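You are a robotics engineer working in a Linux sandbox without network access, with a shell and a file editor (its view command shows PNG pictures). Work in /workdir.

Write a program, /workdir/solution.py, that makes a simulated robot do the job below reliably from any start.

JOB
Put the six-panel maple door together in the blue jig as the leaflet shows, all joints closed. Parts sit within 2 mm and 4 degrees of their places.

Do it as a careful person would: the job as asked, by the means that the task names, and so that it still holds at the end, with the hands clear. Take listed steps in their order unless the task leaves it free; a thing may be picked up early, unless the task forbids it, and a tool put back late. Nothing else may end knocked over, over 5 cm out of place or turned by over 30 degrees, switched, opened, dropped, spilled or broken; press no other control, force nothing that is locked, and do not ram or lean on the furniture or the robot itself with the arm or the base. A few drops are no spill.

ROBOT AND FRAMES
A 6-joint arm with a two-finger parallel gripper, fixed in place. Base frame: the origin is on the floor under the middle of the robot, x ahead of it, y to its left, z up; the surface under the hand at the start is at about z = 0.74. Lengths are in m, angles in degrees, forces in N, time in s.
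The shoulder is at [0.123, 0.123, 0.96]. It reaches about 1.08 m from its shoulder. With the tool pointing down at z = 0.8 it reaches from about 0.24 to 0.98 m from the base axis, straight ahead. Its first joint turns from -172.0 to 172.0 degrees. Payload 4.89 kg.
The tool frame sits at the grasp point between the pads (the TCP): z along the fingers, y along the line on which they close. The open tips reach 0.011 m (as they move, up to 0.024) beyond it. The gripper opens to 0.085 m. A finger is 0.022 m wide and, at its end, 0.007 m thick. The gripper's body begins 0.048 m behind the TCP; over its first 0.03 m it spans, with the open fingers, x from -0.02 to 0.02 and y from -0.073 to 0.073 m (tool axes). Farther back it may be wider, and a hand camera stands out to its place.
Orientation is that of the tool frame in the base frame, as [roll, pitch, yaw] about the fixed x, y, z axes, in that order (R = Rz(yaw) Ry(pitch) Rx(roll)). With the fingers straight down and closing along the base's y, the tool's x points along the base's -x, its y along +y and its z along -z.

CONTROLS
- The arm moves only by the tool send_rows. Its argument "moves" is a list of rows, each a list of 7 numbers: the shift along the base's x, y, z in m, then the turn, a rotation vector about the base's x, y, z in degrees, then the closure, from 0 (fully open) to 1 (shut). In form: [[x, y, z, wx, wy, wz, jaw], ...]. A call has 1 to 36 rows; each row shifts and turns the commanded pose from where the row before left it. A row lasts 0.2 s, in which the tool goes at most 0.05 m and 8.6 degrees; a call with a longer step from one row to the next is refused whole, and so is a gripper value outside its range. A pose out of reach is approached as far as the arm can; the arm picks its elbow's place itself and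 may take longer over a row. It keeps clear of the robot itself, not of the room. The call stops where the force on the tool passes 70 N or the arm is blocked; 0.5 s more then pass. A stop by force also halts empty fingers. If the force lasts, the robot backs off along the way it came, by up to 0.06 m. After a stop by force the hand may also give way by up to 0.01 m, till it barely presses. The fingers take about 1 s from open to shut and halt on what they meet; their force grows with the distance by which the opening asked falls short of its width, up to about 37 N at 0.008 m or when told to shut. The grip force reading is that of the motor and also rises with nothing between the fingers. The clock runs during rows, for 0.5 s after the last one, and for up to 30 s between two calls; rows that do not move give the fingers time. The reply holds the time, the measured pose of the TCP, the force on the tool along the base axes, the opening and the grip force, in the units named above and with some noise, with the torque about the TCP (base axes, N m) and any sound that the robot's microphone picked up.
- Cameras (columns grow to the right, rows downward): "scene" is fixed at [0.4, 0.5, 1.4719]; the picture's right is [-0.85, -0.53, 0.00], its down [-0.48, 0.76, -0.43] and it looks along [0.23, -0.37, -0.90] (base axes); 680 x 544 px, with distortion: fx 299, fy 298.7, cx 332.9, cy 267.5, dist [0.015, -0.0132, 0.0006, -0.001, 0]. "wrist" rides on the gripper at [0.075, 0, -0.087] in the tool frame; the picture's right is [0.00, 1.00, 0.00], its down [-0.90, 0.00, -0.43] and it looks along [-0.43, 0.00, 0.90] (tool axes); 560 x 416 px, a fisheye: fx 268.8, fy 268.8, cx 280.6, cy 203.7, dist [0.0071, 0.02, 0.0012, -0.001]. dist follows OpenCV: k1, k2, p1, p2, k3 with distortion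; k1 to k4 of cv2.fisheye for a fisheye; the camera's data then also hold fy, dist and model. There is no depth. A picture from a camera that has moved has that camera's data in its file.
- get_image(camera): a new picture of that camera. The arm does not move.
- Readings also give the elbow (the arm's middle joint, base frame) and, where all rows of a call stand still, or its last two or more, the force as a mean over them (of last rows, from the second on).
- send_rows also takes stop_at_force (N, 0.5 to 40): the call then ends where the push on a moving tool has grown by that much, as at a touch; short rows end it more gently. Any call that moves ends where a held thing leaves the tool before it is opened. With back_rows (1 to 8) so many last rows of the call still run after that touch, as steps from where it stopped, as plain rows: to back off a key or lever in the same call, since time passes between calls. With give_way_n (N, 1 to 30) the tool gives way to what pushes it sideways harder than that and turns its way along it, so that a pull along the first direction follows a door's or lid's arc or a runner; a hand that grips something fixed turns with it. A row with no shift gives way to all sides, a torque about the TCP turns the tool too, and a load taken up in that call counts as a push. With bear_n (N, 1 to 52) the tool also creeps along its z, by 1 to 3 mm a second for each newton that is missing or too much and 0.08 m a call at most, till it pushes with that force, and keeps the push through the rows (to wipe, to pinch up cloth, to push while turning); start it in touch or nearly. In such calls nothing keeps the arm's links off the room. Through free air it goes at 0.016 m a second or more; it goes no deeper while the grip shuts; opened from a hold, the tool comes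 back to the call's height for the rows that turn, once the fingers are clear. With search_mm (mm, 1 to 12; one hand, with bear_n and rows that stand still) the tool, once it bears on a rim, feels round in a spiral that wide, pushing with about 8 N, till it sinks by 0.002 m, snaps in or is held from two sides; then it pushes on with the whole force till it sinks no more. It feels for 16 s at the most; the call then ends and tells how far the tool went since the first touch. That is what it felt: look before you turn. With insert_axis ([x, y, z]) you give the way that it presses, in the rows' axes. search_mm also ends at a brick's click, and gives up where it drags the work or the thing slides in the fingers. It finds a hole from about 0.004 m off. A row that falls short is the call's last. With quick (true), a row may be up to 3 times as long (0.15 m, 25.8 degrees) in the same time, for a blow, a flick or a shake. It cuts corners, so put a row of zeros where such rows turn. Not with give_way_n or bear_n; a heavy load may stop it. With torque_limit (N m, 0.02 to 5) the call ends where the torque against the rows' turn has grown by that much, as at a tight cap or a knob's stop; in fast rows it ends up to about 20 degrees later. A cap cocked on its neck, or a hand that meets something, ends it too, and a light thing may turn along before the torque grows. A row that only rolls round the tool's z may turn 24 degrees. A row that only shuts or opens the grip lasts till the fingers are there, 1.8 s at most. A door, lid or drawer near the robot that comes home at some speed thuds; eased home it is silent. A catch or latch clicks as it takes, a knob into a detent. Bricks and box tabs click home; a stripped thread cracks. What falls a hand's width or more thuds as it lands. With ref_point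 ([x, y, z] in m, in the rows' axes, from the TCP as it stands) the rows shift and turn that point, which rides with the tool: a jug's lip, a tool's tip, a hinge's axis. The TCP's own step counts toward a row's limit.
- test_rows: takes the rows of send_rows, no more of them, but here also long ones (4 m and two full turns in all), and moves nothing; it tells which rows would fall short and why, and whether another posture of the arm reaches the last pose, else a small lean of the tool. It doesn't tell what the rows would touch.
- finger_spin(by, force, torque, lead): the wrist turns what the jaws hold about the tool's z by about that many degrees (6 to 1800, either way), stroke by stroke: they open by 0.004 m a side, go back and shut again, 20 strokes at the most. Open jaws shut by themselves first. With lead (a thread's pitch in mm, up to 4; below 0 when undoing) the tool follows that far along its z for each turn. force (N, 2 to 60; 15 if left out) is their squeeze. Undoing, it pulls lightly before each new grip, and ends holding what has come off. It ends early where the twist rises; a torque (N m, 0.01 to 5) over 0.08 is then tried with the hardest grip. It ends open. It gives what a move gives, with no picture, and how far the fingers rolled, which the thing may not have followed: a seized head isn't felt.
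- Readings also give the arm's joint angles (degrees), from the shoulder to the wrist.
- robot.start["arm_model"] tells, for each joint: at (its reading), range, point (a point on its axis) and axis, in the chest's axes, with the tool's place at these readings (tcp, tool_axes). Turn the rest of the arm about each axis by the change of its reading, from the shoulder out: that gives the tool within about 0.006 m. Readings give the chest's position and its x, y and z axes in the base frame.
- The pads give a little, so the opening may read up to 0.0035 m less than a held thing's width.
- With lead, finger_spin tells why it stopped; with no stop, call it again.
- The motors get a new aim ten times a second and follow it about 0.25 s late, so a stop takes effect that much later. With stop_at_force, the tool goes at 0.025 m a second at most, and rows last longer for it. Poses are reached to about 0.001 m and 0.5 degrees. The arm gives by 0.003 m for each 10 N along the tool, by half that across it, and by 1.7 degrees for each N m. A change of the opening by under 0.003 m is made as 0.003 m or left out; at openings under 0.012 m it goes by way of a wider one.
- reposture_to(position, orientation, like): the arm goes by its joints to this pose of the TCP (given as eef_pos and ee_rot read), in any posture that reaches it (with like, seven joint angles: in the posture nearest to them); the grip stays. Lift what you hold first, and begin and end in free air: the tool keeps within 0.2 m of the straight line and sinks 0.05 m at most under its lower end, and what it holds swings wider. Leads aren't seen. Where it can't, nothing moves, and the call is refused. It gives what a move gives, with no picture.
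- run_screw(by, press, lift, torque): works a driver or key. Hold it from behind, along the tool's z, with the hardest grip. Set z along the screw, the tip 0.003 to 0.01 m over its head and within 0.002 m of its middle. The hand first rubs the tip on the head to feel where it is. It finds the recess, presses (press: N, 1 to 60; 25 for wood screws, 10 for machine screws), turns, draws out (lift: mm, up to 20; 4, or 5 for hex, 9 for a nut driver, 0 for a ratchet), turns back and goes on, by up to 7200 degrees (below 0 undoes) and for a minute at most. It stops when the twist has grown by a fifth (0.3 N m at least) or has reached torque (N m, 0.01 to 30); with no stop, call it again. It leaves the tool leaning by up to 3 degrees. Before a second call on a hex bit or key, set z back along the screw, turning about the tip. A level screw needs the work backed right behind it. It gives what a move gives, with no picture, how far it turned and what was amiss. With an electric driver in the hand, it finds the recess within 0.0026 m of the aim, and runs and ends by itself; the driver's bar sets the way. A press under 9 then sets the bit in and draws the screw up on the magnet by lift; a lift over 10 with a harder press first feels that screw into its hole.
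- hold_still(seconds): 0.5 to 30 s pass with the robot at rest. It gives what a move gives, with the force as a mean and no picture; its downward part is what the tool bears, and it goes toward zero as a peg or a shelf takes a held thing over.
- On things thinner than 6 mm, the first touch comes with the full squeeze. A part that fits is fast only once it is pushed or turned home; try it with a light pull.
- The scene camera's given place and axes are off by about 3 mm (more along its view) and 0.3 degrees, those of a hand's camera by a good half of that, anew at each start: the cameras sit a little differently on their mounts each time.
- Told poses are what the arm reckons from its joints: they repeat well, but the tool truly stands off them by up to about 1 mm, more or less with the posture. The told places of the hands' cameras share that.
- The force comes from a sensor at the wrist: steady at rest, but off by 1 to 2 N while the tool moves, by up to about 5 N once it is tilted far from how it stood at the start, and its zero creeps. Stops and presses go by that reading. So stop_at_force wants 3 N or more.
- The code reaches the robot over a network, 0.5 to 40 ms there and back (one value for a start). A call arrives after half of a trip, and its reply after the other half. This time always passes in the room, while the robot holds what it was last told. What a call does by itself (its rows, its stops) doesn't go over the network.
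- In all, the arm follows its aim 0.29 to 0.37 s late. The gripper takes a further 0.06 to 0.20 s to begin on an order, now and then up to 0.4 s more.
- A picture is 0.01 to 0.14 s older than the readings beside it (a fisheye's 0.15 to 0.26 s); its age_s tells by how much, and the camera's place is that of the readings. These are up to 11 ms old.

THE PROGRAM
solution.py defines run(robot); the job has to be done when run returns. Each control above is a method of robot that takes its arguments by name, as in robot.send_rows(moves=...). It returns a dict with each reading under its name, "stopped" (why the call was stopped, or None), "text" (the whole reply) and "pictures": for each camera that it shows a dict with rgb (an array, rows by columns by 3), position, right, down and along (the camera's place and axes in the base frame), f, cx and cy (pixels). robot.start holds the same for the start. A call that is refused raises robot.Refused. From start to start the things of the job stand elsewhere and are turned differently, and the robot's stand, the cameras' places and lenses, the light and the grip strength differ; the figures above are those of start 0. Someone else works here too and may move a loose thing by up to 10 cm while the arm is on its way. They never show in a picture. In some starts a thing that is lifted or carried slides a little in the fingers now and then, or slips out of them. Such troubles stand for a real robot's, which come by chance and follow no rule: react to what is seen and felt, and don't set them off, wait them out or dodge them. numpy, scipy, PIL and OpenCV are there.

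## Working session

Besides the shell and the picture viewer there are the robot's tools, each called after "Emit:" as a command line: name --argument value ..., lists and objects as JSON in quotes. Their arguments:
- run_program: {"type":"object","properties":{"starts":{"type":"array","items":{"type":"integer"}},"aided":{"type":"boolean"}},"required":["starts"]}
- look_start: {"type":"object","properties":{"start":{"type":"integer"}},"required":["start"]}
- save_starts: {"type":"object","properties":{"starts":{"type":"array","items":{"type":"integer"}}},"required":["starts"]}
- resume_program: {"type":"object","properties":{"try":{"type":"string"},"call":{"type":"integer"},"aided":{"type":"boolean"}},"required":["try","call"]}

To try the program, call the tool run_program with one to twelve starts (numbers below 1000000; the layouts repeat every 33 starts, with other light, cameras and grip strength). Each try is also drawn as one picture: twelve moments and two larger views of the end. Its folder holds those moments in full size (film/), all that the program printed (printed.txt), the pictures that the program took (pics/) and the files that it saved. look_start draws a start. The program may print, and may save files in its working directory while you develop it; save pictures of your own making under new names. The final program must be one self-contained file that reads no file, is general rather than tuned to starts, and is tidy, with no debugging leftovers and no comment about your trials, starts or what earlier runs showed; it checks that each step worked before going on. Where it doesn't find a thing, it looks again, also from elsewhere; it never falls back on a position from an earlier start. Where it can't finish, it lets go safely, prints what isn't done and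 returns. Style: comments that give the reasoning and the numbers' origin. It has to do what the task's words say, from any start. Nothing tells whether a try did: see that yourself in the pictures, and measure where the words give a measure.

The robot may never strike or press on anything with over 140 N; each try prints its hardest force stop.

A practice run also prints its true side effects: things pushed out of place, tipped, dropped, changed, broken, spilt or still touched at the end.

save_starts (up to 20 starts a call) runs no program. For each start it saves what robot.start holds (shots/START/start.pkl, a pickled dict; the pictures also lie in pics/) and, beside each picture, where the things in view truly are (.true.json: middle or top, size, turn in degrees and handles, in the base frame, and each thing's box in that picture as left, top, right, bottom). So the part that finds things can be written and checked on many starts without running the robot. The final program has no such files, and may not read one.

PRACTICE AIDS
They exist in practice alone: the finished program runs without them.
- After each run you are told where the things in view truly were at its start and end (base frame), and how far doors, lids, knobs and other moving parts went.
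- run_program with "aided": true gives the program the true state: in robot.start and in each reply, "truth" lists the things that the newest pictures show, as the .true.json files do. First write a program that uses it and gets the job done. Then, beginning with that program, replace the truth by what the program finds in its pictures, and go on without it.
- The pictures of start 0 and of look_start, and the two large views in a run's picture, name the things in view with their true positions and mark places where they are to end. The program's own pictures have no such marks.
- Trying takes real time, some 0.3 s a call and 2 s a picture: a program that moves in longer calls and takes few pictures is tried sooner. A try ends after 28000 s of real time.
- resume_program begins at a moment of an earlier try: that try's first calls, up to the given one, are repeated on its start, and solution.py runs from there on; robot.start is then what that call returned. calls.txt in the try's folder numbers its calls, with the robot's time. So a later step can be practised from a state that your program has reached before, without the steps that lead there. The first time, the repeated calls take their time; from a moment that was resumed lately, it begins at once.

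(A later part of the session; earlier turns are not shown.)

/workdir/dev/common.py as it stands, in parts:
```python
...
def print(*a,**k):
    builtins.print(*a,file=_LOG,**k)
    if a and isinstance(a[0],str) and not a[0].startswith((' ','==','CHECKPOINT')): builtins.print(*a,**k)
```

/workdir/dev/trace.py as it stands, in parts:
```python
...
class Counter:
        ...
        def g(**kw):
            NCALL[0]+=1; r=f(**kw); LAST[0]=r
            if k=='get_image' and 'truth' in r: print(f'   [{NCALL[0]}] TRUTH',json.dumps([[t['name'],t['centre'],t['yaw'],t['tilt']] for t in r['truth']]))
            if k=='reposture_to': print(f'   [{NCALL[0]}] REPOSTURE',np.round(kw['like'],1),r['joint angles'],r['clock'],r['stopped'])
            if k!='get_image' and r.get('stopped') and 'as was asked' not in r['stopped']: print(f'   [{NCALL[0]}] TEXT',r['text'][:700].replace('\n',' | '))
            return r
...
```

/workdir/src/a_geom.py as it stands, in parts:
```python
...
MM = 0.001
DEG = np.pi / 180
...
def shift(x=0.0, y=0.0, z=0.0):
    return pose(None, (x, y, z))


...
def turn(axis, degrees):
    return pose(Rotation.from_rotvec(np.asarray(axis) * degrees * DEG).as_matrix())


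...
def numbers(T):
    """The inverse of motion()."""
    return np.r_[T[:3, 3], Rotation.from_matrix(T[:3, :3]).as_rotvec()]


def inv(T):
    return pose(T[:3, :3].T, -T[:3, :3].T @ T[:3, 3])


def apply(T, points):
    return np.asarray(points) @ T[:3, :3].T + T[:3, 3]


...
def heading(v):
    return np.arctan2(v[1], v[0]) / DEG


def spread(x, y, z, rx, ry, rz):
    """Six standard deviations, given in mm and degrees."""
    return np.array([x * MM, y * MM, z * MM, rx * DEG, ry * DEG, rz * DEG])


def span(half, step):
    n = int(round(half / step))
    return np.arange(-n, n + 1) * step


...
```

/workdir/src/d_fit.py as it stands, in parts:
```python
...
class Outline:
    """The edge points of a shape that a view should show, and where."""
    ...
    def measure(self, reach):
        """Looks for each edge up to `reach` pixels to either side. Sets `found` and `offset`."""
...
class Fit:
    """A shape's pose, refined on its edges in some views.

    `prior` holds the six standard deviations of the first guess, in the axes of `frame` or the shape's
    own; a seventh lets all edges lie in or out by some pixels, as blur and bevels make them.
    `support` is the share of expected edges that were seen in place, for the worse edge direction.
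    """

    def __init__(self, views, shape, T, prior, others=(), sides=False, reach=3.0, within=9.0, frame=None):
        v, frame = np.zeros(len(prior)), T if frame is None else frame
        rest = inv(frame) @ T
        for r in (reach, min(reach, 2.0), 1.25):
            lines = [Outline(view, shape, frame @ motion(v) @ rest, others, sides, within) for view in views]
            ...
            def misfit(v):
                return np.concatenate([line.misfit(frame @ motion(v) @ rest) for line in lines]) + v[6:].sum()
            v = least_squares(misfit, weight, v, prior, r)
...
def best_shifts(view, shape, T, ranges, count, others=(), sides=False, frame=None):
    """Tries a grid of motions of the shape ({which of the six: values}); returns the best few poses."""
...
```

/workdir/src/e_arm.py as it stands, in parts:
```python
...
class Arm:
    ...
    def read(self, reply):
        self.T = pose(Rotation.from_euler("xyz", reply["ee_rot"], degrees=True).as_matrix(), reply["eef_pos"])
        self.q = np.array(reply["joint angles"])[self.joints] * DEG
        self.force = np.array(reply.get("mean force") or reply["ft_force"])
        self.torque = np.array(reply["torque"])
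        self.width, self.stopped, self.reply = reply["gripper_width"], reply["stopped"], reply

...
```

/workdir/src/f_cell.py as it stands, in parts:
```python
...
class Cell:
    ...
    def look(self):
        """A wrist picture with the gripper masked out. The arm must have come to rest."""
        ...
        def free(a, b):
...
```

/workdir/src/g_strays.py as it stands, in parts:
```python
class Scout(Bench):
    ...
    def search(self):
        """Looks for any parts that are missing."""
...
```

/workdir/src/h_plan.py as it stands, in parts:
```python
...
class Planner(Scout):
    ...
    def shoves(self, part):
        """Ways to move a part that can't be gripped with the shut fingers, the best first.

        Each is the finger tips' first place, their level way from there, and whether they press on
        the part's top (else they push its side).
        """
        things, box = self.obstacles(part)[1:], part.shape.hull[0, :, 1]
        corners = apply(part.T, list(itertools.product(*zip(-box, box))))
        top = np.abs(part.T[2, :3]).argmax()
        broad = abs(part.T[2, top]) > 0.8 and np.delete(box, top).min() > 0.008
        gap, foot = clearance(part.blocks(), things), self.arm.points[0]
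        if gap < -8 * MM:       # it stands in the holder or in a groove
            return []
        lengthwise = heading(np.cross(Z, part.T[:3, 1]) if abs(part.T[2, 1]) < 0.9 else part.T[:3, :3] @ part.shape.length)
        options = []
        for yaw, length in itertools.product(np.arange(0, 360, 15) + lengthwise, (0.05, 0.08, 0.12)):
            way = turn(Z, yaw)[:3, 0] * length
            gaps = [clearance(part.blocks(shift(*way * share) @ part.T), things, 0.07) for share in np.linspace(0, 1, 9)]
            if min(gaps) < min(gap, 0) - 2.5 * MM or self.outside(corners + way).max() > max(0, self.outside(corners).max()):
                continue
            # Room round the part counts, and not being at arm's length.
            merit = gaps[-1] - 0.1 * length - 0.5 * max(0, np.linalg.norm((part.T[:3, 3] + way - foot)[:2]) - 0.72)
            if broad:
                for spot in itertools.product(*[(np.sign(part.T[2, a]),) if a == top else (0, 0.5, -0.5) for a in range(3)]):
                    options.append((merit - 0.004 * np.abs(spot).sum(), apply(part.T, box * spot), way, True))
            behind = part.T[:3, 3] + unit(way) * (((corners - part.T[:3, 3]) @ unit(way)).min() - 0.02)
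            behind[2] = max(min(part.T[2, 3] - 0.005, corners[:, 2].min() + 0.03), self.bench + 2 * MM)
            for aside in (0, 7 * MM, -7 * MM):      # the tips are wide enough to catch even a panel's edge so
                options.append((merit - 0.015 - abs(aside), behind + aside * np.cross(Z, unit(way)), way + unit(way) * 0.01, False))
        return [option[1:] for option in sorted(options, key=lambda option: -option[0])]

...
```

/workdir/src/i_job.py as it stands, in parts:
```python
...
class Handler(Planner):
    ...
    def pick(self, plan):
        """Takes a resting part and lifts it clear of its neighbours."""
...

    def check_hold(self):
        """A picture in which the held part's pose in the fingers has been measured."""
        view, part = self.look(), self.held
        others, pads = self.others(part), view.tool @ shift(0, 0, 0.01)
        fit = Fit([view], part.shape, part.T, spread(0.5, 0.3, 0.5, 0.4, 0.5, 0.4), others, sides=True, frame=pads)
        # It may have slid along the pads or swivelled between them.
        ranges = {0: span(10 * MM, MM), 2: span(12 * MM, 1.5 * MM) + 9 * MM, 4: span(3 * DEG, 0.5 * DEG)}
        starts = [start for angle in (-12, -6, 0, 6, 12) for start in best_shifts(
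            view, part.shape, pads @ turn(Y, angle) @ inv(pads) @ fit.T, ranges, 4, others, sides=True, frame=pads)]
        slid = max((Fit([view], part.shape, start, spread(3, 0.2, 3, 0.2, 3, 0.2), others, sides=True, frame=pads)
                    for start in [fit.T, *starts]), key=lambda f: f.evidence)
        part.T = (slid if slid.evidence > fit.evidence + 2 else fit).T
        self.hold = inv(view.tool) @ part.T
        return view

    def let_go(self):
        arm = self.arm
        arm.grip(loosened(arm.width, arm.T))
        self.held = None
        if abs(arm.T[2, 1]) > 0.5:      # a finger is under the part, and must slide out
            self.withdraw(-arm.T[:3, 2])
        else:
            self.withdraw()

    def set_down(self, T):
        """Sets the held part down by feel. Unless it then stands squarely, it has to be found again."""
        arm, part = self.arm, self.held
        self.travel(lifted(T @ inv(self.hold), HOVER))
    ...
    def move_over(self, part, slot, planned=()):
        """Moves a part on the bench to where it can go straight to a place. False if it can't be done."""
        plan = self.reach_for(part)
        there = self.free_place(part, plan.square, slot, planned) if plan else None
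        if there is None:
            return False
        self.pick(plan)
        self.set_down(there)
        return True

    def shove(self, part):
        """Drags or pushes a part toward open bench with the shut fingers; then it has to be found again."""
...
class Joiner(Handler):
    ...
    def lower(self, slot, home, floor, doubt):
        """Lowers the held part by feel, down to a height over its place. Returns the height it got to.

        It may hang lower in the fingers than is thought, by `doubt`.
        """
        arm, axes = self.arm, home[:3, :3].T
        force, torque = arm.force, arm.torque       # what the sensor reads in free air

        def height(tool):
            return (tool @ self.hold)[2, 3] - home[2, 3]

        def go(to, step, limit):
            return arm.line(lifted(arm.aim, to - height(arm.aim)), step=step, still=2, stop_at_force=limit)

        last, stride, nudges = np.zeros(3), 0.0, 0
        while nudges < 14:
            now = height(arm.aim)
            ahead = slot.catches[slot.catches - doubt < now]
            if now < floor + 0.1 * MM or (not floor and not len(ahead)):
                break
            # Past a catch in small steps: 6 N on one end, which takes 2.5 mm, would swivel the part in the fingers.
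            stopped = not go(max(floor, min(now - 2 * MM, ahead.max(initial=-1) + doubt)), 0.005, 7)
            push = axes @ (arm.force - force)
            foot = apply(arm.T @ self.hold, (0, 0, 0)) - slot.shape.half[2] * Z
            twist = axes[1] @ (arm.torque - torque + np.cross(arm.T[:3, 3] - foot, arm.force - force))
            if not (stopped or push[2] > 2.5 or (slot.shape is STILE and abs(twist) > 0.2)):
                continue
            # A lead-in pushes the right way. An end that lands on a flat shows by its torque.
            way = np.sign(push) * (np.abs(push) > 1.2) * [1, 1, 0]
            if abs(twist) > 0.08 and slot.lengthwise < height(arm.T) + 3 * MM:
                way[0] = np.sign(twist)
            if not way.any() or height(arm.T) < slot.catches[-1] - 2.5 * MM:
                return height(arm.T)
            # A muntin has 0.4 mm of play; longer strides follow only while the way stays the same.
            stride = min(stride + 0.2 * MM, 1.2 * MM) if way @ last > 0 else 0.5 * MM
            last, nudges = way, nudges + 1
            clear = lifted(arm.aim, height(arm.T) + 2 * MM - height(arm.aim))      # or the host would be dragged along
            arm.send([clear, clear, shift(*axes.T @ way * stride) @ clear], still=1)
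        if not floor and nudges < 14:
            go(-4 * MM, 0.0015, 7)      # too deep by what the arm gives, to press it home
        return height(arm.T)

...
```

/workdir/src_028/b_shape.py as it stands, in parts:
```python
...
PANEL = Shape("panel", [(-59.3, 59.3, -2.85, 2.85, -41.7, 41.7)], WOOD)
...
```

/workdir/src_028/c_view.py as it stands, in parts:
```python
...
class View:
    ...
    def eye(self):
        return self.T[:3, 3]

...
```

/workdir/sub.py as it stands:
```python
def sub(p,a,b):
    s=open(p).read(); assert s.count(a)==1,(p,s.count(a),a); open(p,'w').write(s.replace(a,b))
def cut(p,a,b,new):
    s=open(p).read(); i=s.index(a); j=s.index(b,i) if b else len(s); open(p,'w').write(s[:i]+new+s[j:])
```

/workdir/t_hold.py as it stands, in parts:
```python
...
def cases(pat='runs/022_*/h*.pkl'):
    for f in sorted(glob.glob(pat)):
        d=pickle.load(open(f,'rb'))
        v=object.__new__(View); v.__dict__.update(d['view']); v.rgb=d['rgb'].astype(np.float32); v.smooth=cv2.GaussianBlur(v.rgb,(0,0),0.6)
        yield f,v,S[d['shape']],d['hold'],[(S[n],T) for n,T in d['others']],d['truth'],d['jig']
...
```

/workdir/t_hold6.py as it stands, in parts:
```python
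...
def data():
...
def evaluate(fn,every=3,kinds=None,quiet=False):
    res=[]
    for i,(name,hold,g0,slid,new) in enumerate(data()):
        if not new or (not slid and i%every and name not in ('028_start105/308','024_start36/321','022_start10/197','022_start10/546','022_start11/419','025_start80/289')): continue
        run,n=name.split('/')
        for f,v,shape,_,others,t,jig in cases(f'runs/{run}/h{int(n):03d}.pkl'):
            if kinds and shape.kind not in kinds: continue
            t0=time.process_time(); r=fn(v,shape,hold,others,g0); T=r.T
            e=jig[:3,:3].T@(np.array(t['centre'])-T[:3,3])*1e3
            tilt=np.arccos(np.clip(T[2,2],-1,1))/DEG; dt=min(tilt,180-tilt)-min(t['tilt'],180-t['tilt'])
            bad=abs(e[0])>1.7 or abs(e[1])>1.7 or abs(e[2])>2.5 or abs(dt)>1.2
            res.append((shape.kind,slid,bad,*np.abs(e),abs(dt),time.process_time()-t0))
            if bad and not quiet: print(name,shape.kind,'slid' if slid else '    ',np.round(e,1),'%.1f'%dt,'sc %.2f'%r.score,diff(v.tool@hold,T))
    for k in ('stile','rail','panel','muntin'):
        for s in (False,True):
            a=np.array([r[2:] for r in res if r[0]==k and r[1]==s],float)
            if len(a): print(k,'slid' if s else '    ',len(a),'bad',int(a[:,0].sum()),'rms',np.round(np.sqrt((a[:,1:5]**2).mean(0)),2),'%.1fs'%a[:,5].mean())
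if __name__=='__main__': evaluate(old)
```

```bash
cd /workdir && sed -i 's/or abs(dt)>1.2/or abs(dt)>(1.3 if t["tilt"]%180 else 2.0)/' t_hold6.py && cat > t_hold7.py <<'EOF'
from t_hold6 import *
P=dict(margin=1.0,off=1.0,sx=0.6,pen=0.1)
def new(view,shape,hold,others,g0):
    T=view.tool@hold
    angles=[heading(g[::-2]) for g in (g0,-view.tool[2,:3]) if abs(g[1])<0.95]
    wide=np.sin(np.ptp(angles)/2*DEG)
    pads = view.tool @ shift(0, 0, 0.01) @ turn(Y,np.mean(angles))
    def fitted(start,*prior): return Fit([view], shape, start, np.r_[spread(*prior),P['off']], others, sides=True, frame=pads)
    fit = fitted(T,0.5, 0.3, 0.5, 0.4, 0.5, 0.4)
    ranges = {0: span(wide*12*MM+MM, MM), 2: span(12 * MM, 1.5 * MM) + 9 * MM, 4: span(3 * DEG, 0.5 * DEG)}
    starts = [start for base in (T,fit.T) for angle in (-12,-6, 0, 6,12) for start in best_shifts(view, shape, pads @ turn(Y, angle) @ inv(pads) @ base, ranges, 3, others, sides=True, frame=pads)]
    def merit(f):
        v=numbers(inv(pads)@f.T@inv(T)@pads)
        across=max(0,abs(v[0])-wide*max(v[2],0)*1.5)
        return f.evidence-P['pen']*(abs(v[2])/MM+abs(v[4])/DEG)-0.25*(across/MM)**2
    slid = max((fitted(start,P['sx']+3*wide, 0.3, 3, 0.3, 3, 0.3) for start in [fit.T, *starts]), key=merit)
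    return (slid if merit(slid) > merit(fit) + P['margin'] else fit)
if __name__=='__main__':
    evaluate(new)
EOF
time python3 t_hold7.py
```

```text
022_start12/97 rail slid [-0.4  1.8  1. ] 0.2 sc 0.63 [0.06 7.41 0.52][-3.    0.06 -0.07]
022_start12/229 panel slid [ 2.2 -0.5 -4. ] -3.6 sc 0.85 [ 0.76  0.01 -1.2 ][ 0.02 -2.32  0.26]
022_start14/173 rail slid [ 0.4 -1.7  0.5] -0.4 sc 0.86 [-0.19  4.47  0.51][-3.18 -0.14  0.  ]
022_start16/178 rail      [-0.2  3.6  1.2] 1.3 sc 0.81 [-0.17  3.96 -1.8 ][-0.06 -0.02 -0.03]
022_start16/486 panel slid [-1.  -0.2 -3.4] 0.7 sc 0.70 [ 0.51 -0.2  -0.09][-0.06  0.1  -0.1 ]
022_start16/522 panel slid [-1.  -0.1 -3.1] 0.8 sc 0.73 [ 0.27 -0.31 -0.04][-0.2   0.04  0.01]
022_start5/372 muntin slid [ 0.1 -0.2  0.7] -1.4 sc 0.75 [-0.16  0.15 -2.15][-0.13  1.06  0.26]
025_start70/642 panel slid [-1.   0.5 -3.2] 0.7 sc 0.77 [-0.03 -0.04 -0.05][ 0.15 -0.02 -0.07]
025_start71/573 panel      [-1.1  0.6  3.2] 3.7 sc 0.72 [-0.64 -0.01 -2.94][ 0.22  3.43 -0.18]
028_start100/127 rail slid [-1.1  2.1  0.8] 1.3 sc 0.94 [-0.25 -2.49  3.92][-0.3   0.13 -0.02]
028_start102/91 stile slid [-0.2  0.5  0.2] -1.5 sc 0.92 [  0.54  -0.35 -14.11][-0.03 -0.48  0.  ]
028_start102/200 stile slid [0.5 0.  1. ] -3.8 sc 0.83 [  0.34   0.41 -19.04][ 0.04  1.93 -0.04]
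028_start102/307 stile slid [1.3 0.2 0.2] -1.3 sc 0.93 [ -0.07   0.35 -12.7 ][ 0.03  0.13 -0.  ]
028_start102/361 stile slid [ 2.7 -0.2 -0. ] -1.4 sc 0.88 [  1.09   0.33 -12.08][ 0.02  1.09 -0.04]
028_start110/97 stile slid [ 0.4 -0.9  1.5] -1.9 sc 0.86 [ -0.17   0.29 -16.85][ 0.02  0.95 -0.11]
028_start110/128 stile slid [ 1.1 -0.2 -0.6] 1.9 sc 0.80 [0.   0.   0.26][ 0.09  0.   -0.  ]
028_start110/149 stile slid [ 2.2 -1.5  0.2] -1.3 sc 0.85 [  0.17   0.28 -12.56][ 0.02 -0.06 -0.07]
028_start110/180 stile slid [ 1.   0.  -0.1] 1.8 sc 0.83 [-0.    0.03  0.26][0.08 0.02 0.01]
028_start110/202 stile slid [ 2.3 -1.4  0.5] -1.2 sc 0.89 [  0.55   0.24 -11.27][-0.01  0.63 -0.09]
028_start110/311 stile slid [ 1.  -0.8  0.9] -1.5 sc 0.88 [ -1.59  -0.25 -14.97][-0.01 -0.38 -0.1 ]
028_start110/363 stile slid [ 2.  -1.3  0.5] -1.3 sc 0.83 [  0.43   0.26 -12.18][ 0.02 -0.95 -0.08]
028_start113/712 stile slid [-0.8 -0.2 -4. ] 1.0 sc 0.91 [-0.09  0.26  0.16][ 0.09 -0.44  0.04]
stile      25 bad 0 rms [0.67 0.41 0.55 0.72] 0.5s
stile slid 16 bad 12 rms [1.38 0.77 1.17 1.65] 0.5s
rail      63 bad 1 rms [0.52 0.75 0.65 0.77] 0.7s
rail slid 16 bad 3 rms [0.59 1.15 1.01 0.89] 0.7s
panel      50 bad 1 rms [0.57 0.54 0.67 0.94] 0.3s
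panel slid 18 bad 4 rms [0.98 0.53 1.9  1.17] 0.3s
muntin      32 bad 0 rms [0.5  0.46 0.67 0.75] 0.5s
muntin slid 8 bad 1 rms [0.3  0.28 0.63 0.53] 0.5s
real	1m59.530s
user	1m56.377s
sys	0m4.789s
```

```bash
cd /workdir && cat > t_hold8.py <<'EOF'
from t_hold6 import *
R={}
for name,hold,g0,slid,new in data():
    if slid or not new: continue
    run,n=name.split('/')
    for f,v,shape,_,others,t,jig in cases(f'runs/{run}/h{int(n):03d}.pkl'):
        T=v.tool@hold; pads=v.tool@shift(0,0,0.01)
        fit=Fit([v],shape,T,np.r_[spread(0.4,0.4,0.3,0.4,0.4,0.4),1.5],others,sides=True,frame=pads)
        o=Outline(v,shape,fit.T,others,True); o.measure(2.0)
        m=o.found&(o.direction==shape.half.argmax()) if shape is not PANEL else o.found&(o.direction!=1)
        R.setdefault(run,{}).setdefault(shape.kind,[]).append(np.median(o.offset[m]))
for run,d in R.items():
    if len(d)>2: print(run,' | '.join(f"{k} {np.mean(d[k]):5.2f}±{np.std(d[k]):.2f}" for k in ('stile','rail','panel','muntin') if k in d))
EOF
python3 t_hold8.py
```

```text
022_start1 stile  0.11±0.00 | rail -0.58±0.24 | panel -0.14±0.11 | muntin -0.23±0.00
022_start10 stile  0.04±0.00 | rail -0.22±0.03 | panel -0.23±0.11 | muntin -0.18±0.06
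022_start11 stile  0.17±0.04 | rail -0.29±0.04 | panel -0.33±0.14 | muntin -0.15±0.10
022_start12 stile  0.14±0.05 | rail -0.15±0.02 | panel -0.18±0.07 | muntin -0.32±0.04
022_start14 stile  0.08±0.00 | rail -0.20±0.08 | panel -0.22±0.08 | muntin -0.15±0.06
022_start15 stile  0.11±0.03 | rail -0.33±0.03 | panel -0.11±0.08 | muntin -0.19±0.05
022_start16 stile  0.23±0.00 | rail -0.62±0.00 | panel -0.25±0.03 | muntin -0.16±0.08
022_start5 stile  0.13±0.08 | rail -0.14±0.12 | panel -0.14±0.15 | muntin -0.40±0.01
022_start7 stile  0.07±0.02 | rail -0.11±0.09 | panel -0.25±0.12 | muntin -0.19±0.06
023_start16 stile  0.27±0.00 | rail -0.31±0.13 | muntin -0.32±0.00
023_start3 stile  0.11±0.00 | rail -0.22±0.07 | muntin -0.16±0.00
024_start35 stile  0.14±0.00 | rail -0.29±0.05 | muntin -0.23±0.00
024_start36 stile  0.04±0.00 | rail -0.18±0.12 | panel -0.22±0.16 | muntin -0.31±0.00
024_start40 stile  0.10±0.00 | rail -0.08±0.04 | muntin -0.20±0.00
024_start45 stile  0.07±0.00 | rail -0.19±0.05 | panel -0.24±0.12 | muntin -0.12±0.00
024_start47 stile  0.13±0.00 | rail -0.22±0.07 | muntin -0.34±0.00
024_start49 stile  0.23±0.00 | rail -0.50±0.15 | panel -0.20±0.17 | muntin -0.25±0.01
025_start66 stile  0.08±0.00 | rail -0.05±0.07 | panel -0.45±0.16 | muntin -0.30±0.03
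025_start67 stile  0.14±0.03 | rail -0.15±0.11 | panel -0.25±0.21 | muntin -0.37±0.04
025_start68 stile  0.11±0.06 | rail -0.19±0.07 | panel -0.27±0.09 | muntin -0.16±0.06
025_start69 stile  0.15±0.00 | rail -0.26±0.08 | muntin -0.26±0.00
025_start70 stile  0.06±0.04 | rail -0.09±0.08 | panel -0.18±0.08 | muntin -0.23±0.00
025_start71 stile  0.14±0.08 | rail -0.06±0.05 | panel -0.03±0.46 | muntin -0.32±0.10
025_start72 stile  0.09±0.00 | rail -0.18±0.04 | panel -0.19±0.17
025_start73 stile  0.05±0.18 | rail -0.32±0.07 | panel -0.55±0.26 | muntin -0.17±0.06
025_start76 stile  0.03±0.00 | rail -0.14±0.06 | panel -0.21±0.16 | muntin -0.30±0.04
025_start77 stile  0.09±0.00 | rail -0.18±0.11 | panel -0.21±0.22 | muntin -0.38±0.12
025_start78 stile  0.16±0.00 | rail -0.15±0.07 | muntin -0.18±0.00
025_start80 stile  0.14±0.00 | rail -0.23±0.03 | panel -0.36±0.08 | muntin -0.30±0.05
028_start100 stile  0.09±0.00 | rail -0.19±0.12 | panel -0.28±0.01 | muntin -0.30±0.26
028_start101 rail -0.22±0.04 | panel -0.24±0.07 | muntin -0.15±0.04
028_start103 stile  0.10±0.00 | rail -0.25±0.14 | panel -0.31±0.17
028_start104 stile  0.15±0.02 | rail -0.31±0.11 | panel -0.40±0.14 | muntin -0.29±0.06
028_start105 rail -0.27±0.16 | panel -0.53±0.06 | muntin -0.18±0.05
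028_start109 stile  0.03±0.14 | rail -0.20±0.09 | panel -0.33±0.04 | muntin -0.25±0.06
028_start111 stile  0.09±0.03 | rail -0.11±0.06 | panel -0.30±0.08 | muntin -0.30±0.06
028_start113 stile  0.07±0.00 | rail -0.29±0.01 | panel  0.02±0.10 | muntin -0.33±0.08
```

```bash
cd /workdir && sed -i 's/for line in lines\]) + v\[6:\].sum()/for line in lines]) + (v[6:] - 0.2).sum()/' src/d_fit.py && cat > t_hold9.py <<'EOF'
from t_hold7 import *
import t_hold7
for a in sys.argv[1:]:
    k,x=a.split('='); t_hold7.P[k]=float(x)
print(t_hold7.P); evaluate(new,every=2,kinds=('rail','panel','muntin'))
EOF
(python3 t_hold9.py off=0.2 > /tmp/a.txt & python3 t_hold9.py off=0.35 margin=0.5 > /tmp/b.txt; wait); cat /tmp/a.txt /tmp/b.txt
```

```text
022_start1/127 rail slid [-0.  -1.  -2.7] 0.8 sc 0.85 [ 0.58 -0.91 -0.2 ][0.27 0.1  0.01]
022_start12/229 panel slid [ 2.1 -0.4 -4.2] -3.5 sc 0.85 [ 0.9  -0.01 -0.96][ 0.04 -2.37  0.25]
022_start5/372 muntin slid [ 0.  -0.2  0.7] -1.4 sc 0.75 [-0.11  0.16 -2.19][-0.12  1.07  0.25]
025_start70/642 panel slid [-0.9  0.5 -3.2] 0.7 sc 0.77 [-0.07 -0.03 -0.07][ 0.16  0.01 -0.08]
028_start111/133 rail slid [-0.1 -0.8 -1.5] 2.2 sc 0.62 [0.46 0.4  3.22][ 1.66  0.02 -0.09]
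rail      91 bad 0 rms [0.52 0.5  0.58 0.74] 0.7s
rail slid 16 bad 2 rms [0.59 0.66 1.1  0.93] 0.7s
panel      70 bad 0 rms [0.55 0.52 0.54 0.8 ] 0.3s
panel slid 18 bad 2 rms [0.86 0.55 1.7  1.22] 0.3s
muntin      49 bad 0 rms [0.5  0.51 0.61 0.78] 0.6s
muntin slid 8 bad 1 rms [0.31 0.3  0.52 0.52] 0.5s
022_start1/98 rail      [-0.3  1.8 -0.5] 0.2 sc 0.91 [ 0.55 -2.88  1.42][ 0.22 -0.08  0.05]
022_start12/229 panel slid [ 2.1 -0.5 -4.1] -3.5 sc 0.84 [ 0.86 -0.01 -1.11][ 0.01 -2.38  0.26]
022_start5/372 muntin slid [ 0.  -0.2  0.7] -1.4 sc 0.75 [-0.14  0.16 -2.16][-0.12  1.07  0.26]
024_start45/210 panel      [ 0.7 -0.4  3.7] 1.1 sc 0.90 [ 0.25 -0.23 -3.92][ 0.12 -0.18  0.17]
028_start111/133 rail slid [-0.1 -0.9 -1.6] 2.1 sc 0.62 [0.47 0.26 3.15][ 1.65  0.04 -0.09]
rail      91 bad 1 rms [0.51 0.6  0.59 0.77] 0.7s
rail slid 16 bad 1 rms [0.58 0.73 0.85 0.96] 0.7s
panel      70 bad 1 rms [0.55 0.52 0.71 0.85] 0.3s
panel slid 18 bad 1 rms [0.88 0.52 1.44 1.22] 0.3s
muntin      49 bad 0 rms [0.49 0.53 0.78 0.89] 0.6s
muntin slid 8 bad 1 rms [0.35 0.28 0.64 0.52] 0.5s
```

```bash
cd /workdir && python3 - <<'EOF'
import glob,re,numpy as np
out={}
for f in glob.glob('runs/02[358]_*/trace.txt'):
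    L=open(f).read().split('\n'); name=None; floor=None; ref=None
    for i,l in enumerate(L):
        if l.startswith('=='): name=l.split(' ',2)[2]
        if '<deepest' in l: floor=float(l.split()[2])
        F=re.search(r' F \[(.*?)\]',l)
        if 'aim_with' in l and F: ref=np.array(F[1].split(),float)
        if 'let_go' in l and 'insert' in l and 'go<lower' in L[i-1] and floor==0:
            F=np.array(re.search(r' F \[(.*?)\]',L[i-1])[1].split(),float); z=float(re.search(r'part \[(.*?)\]',L[i-1])[1].split()[2])
            out.setdefault(name.split()[-1],[]).append((round((F-ref)[2],1),z))
for k,v in out.items(): v.sort(); print(k,len(v),v[:12],'median',v[len(v)//2])
EOF
```

```text
stile 26 [(np.float64(-0.4), 239.6), (np.float64(-0.3), 239.7), (np.float64(0.2), 34.7), (np.float64(0.2), 34.8), (np.float64(0.3), 34.5), (np.float64(0.4), 245.0), (np.float64(0.5), 34.4), (np.float64(0.7), 34.6), (np.float64(0.8), 34.6), (np.float64(0.8), 34.9), (np.float64(0.8), 240.0), (np.float64(1.0), 55.1)] median (np.float64(1.9), 56.8)
rail 80 [(np.float64(0.0), 132.3), (np.float64(0.4), 137.6), (np.float64(0.7), 136.9), (np.float64(0.8), 136.9), (np.float64(0.8), 139.1), (np.float64(1.0), 137.0), (np.float64(1.4), 136.8), (np.float64(1.4), 137.1), (np.float64(1.4), 137.1), (np.float64(1.4), 137.2), (np.float64(1.5), 136.9), (np.float64(1.5), 137.2)] median (np.float64(6.2), 136.8)
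panel 38 [(np.float64(0.7), 179.1), (np.float64(1.3), 183.9), (np.float64(1.3), 183.9), (np.float64(1.5), 184.1), (np.float64(1.9), 184.1), (np.float64(3.1), 190.1), (np.float64(4.8), 183.7), (np.float64(5.5), 183.8), (np.float64(5.7), 182.6), (np.float64(5.7), 183.7), (np.float64(5.7), 183.9), (np.float64(5.9), 183.1)] median (np.float64(6.3), 183.5)
muntin 3 [(np.float64(0.9), 136.5), (np.float64(7.6), 136.2), (np.float64(7.6), 136.2)] median (np.float64(7.6), 136.2)
```

```bash
cd /workdir && cat > /tmp/e.py <<'EOF'
from sub import *
p='src/i_job.py'
cut(p,'    def check_hold(self):','    def let_go(self):','''    def check_hold(self):
        """A picture in which the held part's pose in the fingers has been measured.

        It may have swivelled between the pads, or slid along them the way that gravity has pulled.
        """
        view, part = self.look(), self.held
        others, first = self.others(part), view.tool @ self.first_hold
        pulls = [heading(-T[2, 2::-2]) for T in (self.origin @ inv(self.first_hold), view.tool) if abs(T[2, 1]) < 0.95]
        pads, fan = view.tool @ shift(0, 0, 0.01) @ turn(Y, np.mean(pulls)), np.sin(np.ptp(pulls) / 2 * DEG)

        def fitted(start, *prior):
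            return Fit([view], part.shape, start, np.r_[spread(*prior), 0.2], others, sides=True, frame=pads)

        def merit(fit):
            across, _, down, _, swivel, _ = numbers(inv(pads) @ fit.T @ inv(first) @ pads) / spread(1, 1, 1, 1, 1, 1)
            return fit.evidence - (abs(down) + abs(swivel)) / 10 - max(0, abs(across) - 1.5 * fan * max(down, 0)) ** 2 / 4
        kept = fitted(part.T, 0.5, 0.3, 0.5, 0.4, 0.5, 0.4)
        ranges = {0: span(12 * MM * fan + MM, MM), 2: span(12 * MM, 1.5 * MM) + 9 * MM, 4: span(3 * DEG, 0.5 * DEG)}
        starts = [kept.T]
        for T, angle in itertools.product((first, kept.T), span(12, 6)):
            starts += best_shifts(view, part.shape, pads @ turn(Y, angle) @ inv(pads) @ T, ranges, 3, others, True, pads)
        slid = max((fitted(start, 0.6 + 3 * fan, 0.3, 3, 0.3, 3, 0.3) for start in starts), key=merit)
        part.T = (slid if merit(slid) > merit(kept) + 1 else kept).T
        self.hold = inv(view.tool) @ part.T
        return view

''')
sub(p,'''        force, torque = arm.force, arm.torque       # what the sensor reads in free air
''','''        free = [(arm.force, arm.torque)]        # what the sensor reads in free air
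''')
sub(p,'''            push = axes @ (arm.force - force)
            foot = apply(arm.T @ self.hold, (0, 0, 0)) - slot.shape.half[2] * Z
            twist = axes[1] @ (arm.torque - torque + np.cross(arm.T[:3, 3] - foot, arm.force - force))
''','''            force, torque = np.array([arm.force, arm.torque]) - np.mean(free, 0)
            if height(arm.T) > slot.catches[0] and not stopped and np.linalg.norm(force) < 1.2:
                free.append((arm.force, arm.torque))
            push, foot = axes @ force, (arm.T @ self.hold)[:3, 3] - slot.shape.half[2] * Z
            twist = axes[1] @ (torque + np.cross(arm.T[:3, 3] - foot, force))
''')
sub(p,'''        if not floor and nudges < 14:
            go(-4 * MM, 0.0015, 7)      # too deep by what the arm gives, to press it home
''','''        # It is pressed home. If nothing stops it, it has missed the groove.
        if not floor and nudges < 14 and go(-11 * MM, 0.0015, 7):
            return np.inf
''')
sub(p,'''        self.pick(plan)
        return plan

    def adopt''','''        self.pick(plan)
        self.check_hold()       # it slides back by about 13 mm as it tips up
        return plan

    def adopt''')
sub('src/d_fit.py','''a seventh lets all edges lie in or out by some pixels, as blur and bevels make them.''','''a seventh is for the 0.2 pixels or so by which a part's shaded edges lie inward.''')
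sub('src/h_plan.py','''        broad = abs(part.T[2, top]) > 0.8 and np.delete(box, top).min() > 0.008
''','')
sub('src/h_plan.py','            if broad:\n','            if abs(part.T[2, top]) > 0.8:\n')
EOF
PYTHONPATH=. python3 /tmp/e.py; python3 - <<'EOF'
import numpy as np
T=np.eye(4); T[2,:3]=[-0.5,0,-0.866]
print(np.degrees(np.arctan2(*(-T[2,2::-2])[::-1])))
EOF
./ev.sh 028_start111 "== 12" "== 13" | cut -c1-150 | head -50
```

```text
30.000727780827372
== 12 upper panel
 [663] >pick panel [-333 191 49] up [0 0 1] cost 0.0 open 24 tool z [0 -0 -1] y [-0.25 -0.97 0 ]
 [674] DROP panel at [0.7142, 0.1995, 1.0878]
the part has slipped out of the fingers
 [675] >forget panel [-1 25 308] up [-0 0 1]
 [676] >search_door [-1 25 308]
 [683] LOCATE ['panel'] 3 views at [-1 0 199] -> None 8s
 [690] LOCATE ['panel'] 3 views at [-72 46 54] -> panel [-83 24 53] up [-0 -0 1] err [-0 -0.8 -0.8] tilt 0 12s
 [690] >move_over panel [-83 24 53] up [-0 -0 1]
 [690] <move_over False 4s
 [690] >shove panel [-83 24 53] up [-0 -0 1]
 [690] <plan_shove ('[-162 39 68] up [-0.57 0 -0.82]', array([60., -1., 0]), False) 6s
 [697] >forget panel [-83 24 53] up [-0 -0 1]
 [697] >search_door [-83 24 53]
 [708] LOCATE ['panel'] 5 views at [-42 39 60] -> panel [-30 23 53] up [-0 -0.01 1 ] err [-0.1 -0.9 -1.1] tilt 0 17s
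 [708] >move_over panel [-30 23 53] up [-0 -0.01 1 ]
 [708] <move_over False 3s
 [708] >shove panel [-30 23 53] up [-0 -0.01 1 ]
 [708] <plan_shove ('[-109 40 67] up [-0.57 0 -0.82]', array([60., -3., 0]), False) 5s
 [715] >forget panel [-30 23 53] up [-0 -0.01 1 ]
 [715] >search_door [-30 23 53]
 [727] LOCATE ['panel'] 5 views at [3 29 62] -> panel [23 19 53] up [-0 -0.01 1 ] err [-0.6 -0.8 -1.1] tilt 0 16s
 [727] >move_over panel [23 19 53] up [-0 -0.01 1 ]
 [727] <move_over False 3s
 [727] >shove panel [23 19 53] up [-0 -0.01 1 ]
 [727] <plan_shove None 8s
 [727] >forget panel [23 19 53] up [-0 -0.01 1 ]
the hand can't get at a panel
 [727] >search_door [23 19 53]
 [738] LOCATE ['panel'] 5 views at [8 29 63] -> panel [23 19 53] up [-0 -0.01 1 ] err [-0.5 -0.5 -1.3] tilt 0 17s
 [738] >move_over panel [23 19 53] up [-0 -0.01 1 ]
 [738] <move_over False 4s
 [738] >shove panel [23 19 53] up [-0 -0.01 1 ]
 [738] <plan_shove ('[-55 39 67] up [-0.57 0 -0.82]', array([60., -4., 0]), False) 6s
 [744] >forget panel [23 19 53] up [-0 -0.01 1 ]
 [744] >search_door [23 19 53]
 [754] LOCATE ['panel'] 5 views at [45 27 63] -> panel [74 17 53] up [-0 -0.01 1 ] err [-0.1 -0.8 -1.1] tilt 0 16s
 [754] >move_over panel [74 17 53] up [-0 -0.01 1 ]
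 [754] <move_over False 3s
 [754] >shove panel [74 17 53] up [-0 -0.01 1 ]
 [754] <plan_shove ('[155 36 65] up [0.77 0 -0.64]', array([-60., 4., -0]), False) 6s
 [761] >forget panel [74 17 53] up [-0 -0.01 1 ]
 [761] >search_door [74 17 53]
 [772] LOCATE ['panel'] 5 views at [14 36 58] -> panel [30 19 53] up [-0.01 -0.01 1 ] err [-0.1 -0.1 -1.3] tilt 0 16s
 [772] >move_over panel [30 19 53] up [-0.01 -0.01 1 ]
 [772] <move_over False 3s
 [772] >shove panel [30 19 53] up [-0.01 -0.01 1 ]
 [772] <plan_shove ('[110 35 67] up [-0.57 0 -0.82]', array([-90., 5., -0]), False) 8s
 [778] >forget panel [30 19 53] up [-0.01 -0.01 1 ]
 [778] >search_door [30 19 53]
```

```bash
cd /workdir && ls && wc -l src/*.py && cat build.py && ls runs | tail -5
```

```text
ba.py
build.py
dev
ev.sh
ev2.sh
lib.py
log.sh
low.sh
meas.py
mont.py
pics
res.sh
runs
shots
solution.py
src
src_022
src_025
src_026
src_028
start0
stats.py
sub.py
t_arm.py
t_cal.py
t_ck.py
t_col.py
t_col2.py
t_col3.py
t_col4.py
t_det.py
t_det2.py
t_drop.py
t_face.py
t_fence.py
t_fence2.py
t_fence3.py
t_find.py
t_flat.py
t_hold.py
t_hold2.py
t_hold3.py
t_hold4.py
t_hold5.py
t_hold6.py
t_hold7.py
t_hold8.py
t_hold9.py
t_jig.py
t_mask.py
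t_mun.py
t_nudge.py
t_one.py
t_plan.py
t_plan2.py
t_plan3.py
t_plan4.py
t_prof.py
t_reach.py
t_rep.py
t_route.py
t_sh.py
t_stray.py
t_view.py
tools.py
trace.txt
view
   110 src/a_geom.py
   141 src/b_shape.py
    66 src/c_view.py
   174 src/d_fit.py
    95 src/d_silhouette.py
   171 src/e_arm.py
   165 src/f_cell.py
   234 src/g_find.py
   142 src/g_strays.py
   306 src/h_plan.py
   472 src/i_job.py
  2076 total
import sys,glob
parts=sorted(glob.glob('/workdir/src/[a-y]_*.py'))
src=''.join(open(p).read() for p in parts)
if len(sys.argv)>1:
    for n in ['common','trace']+sys.argv[1:]: src+='\n\n'+open(f'/workdir/dev/{n}.py').read()
compile(src,'solution','exec')
open('/workdir/solution.py','w').write(src); print(len(src.splitlines()),'lines')
028_start113
028_start99
029_start101
030_start101
031_start101
```

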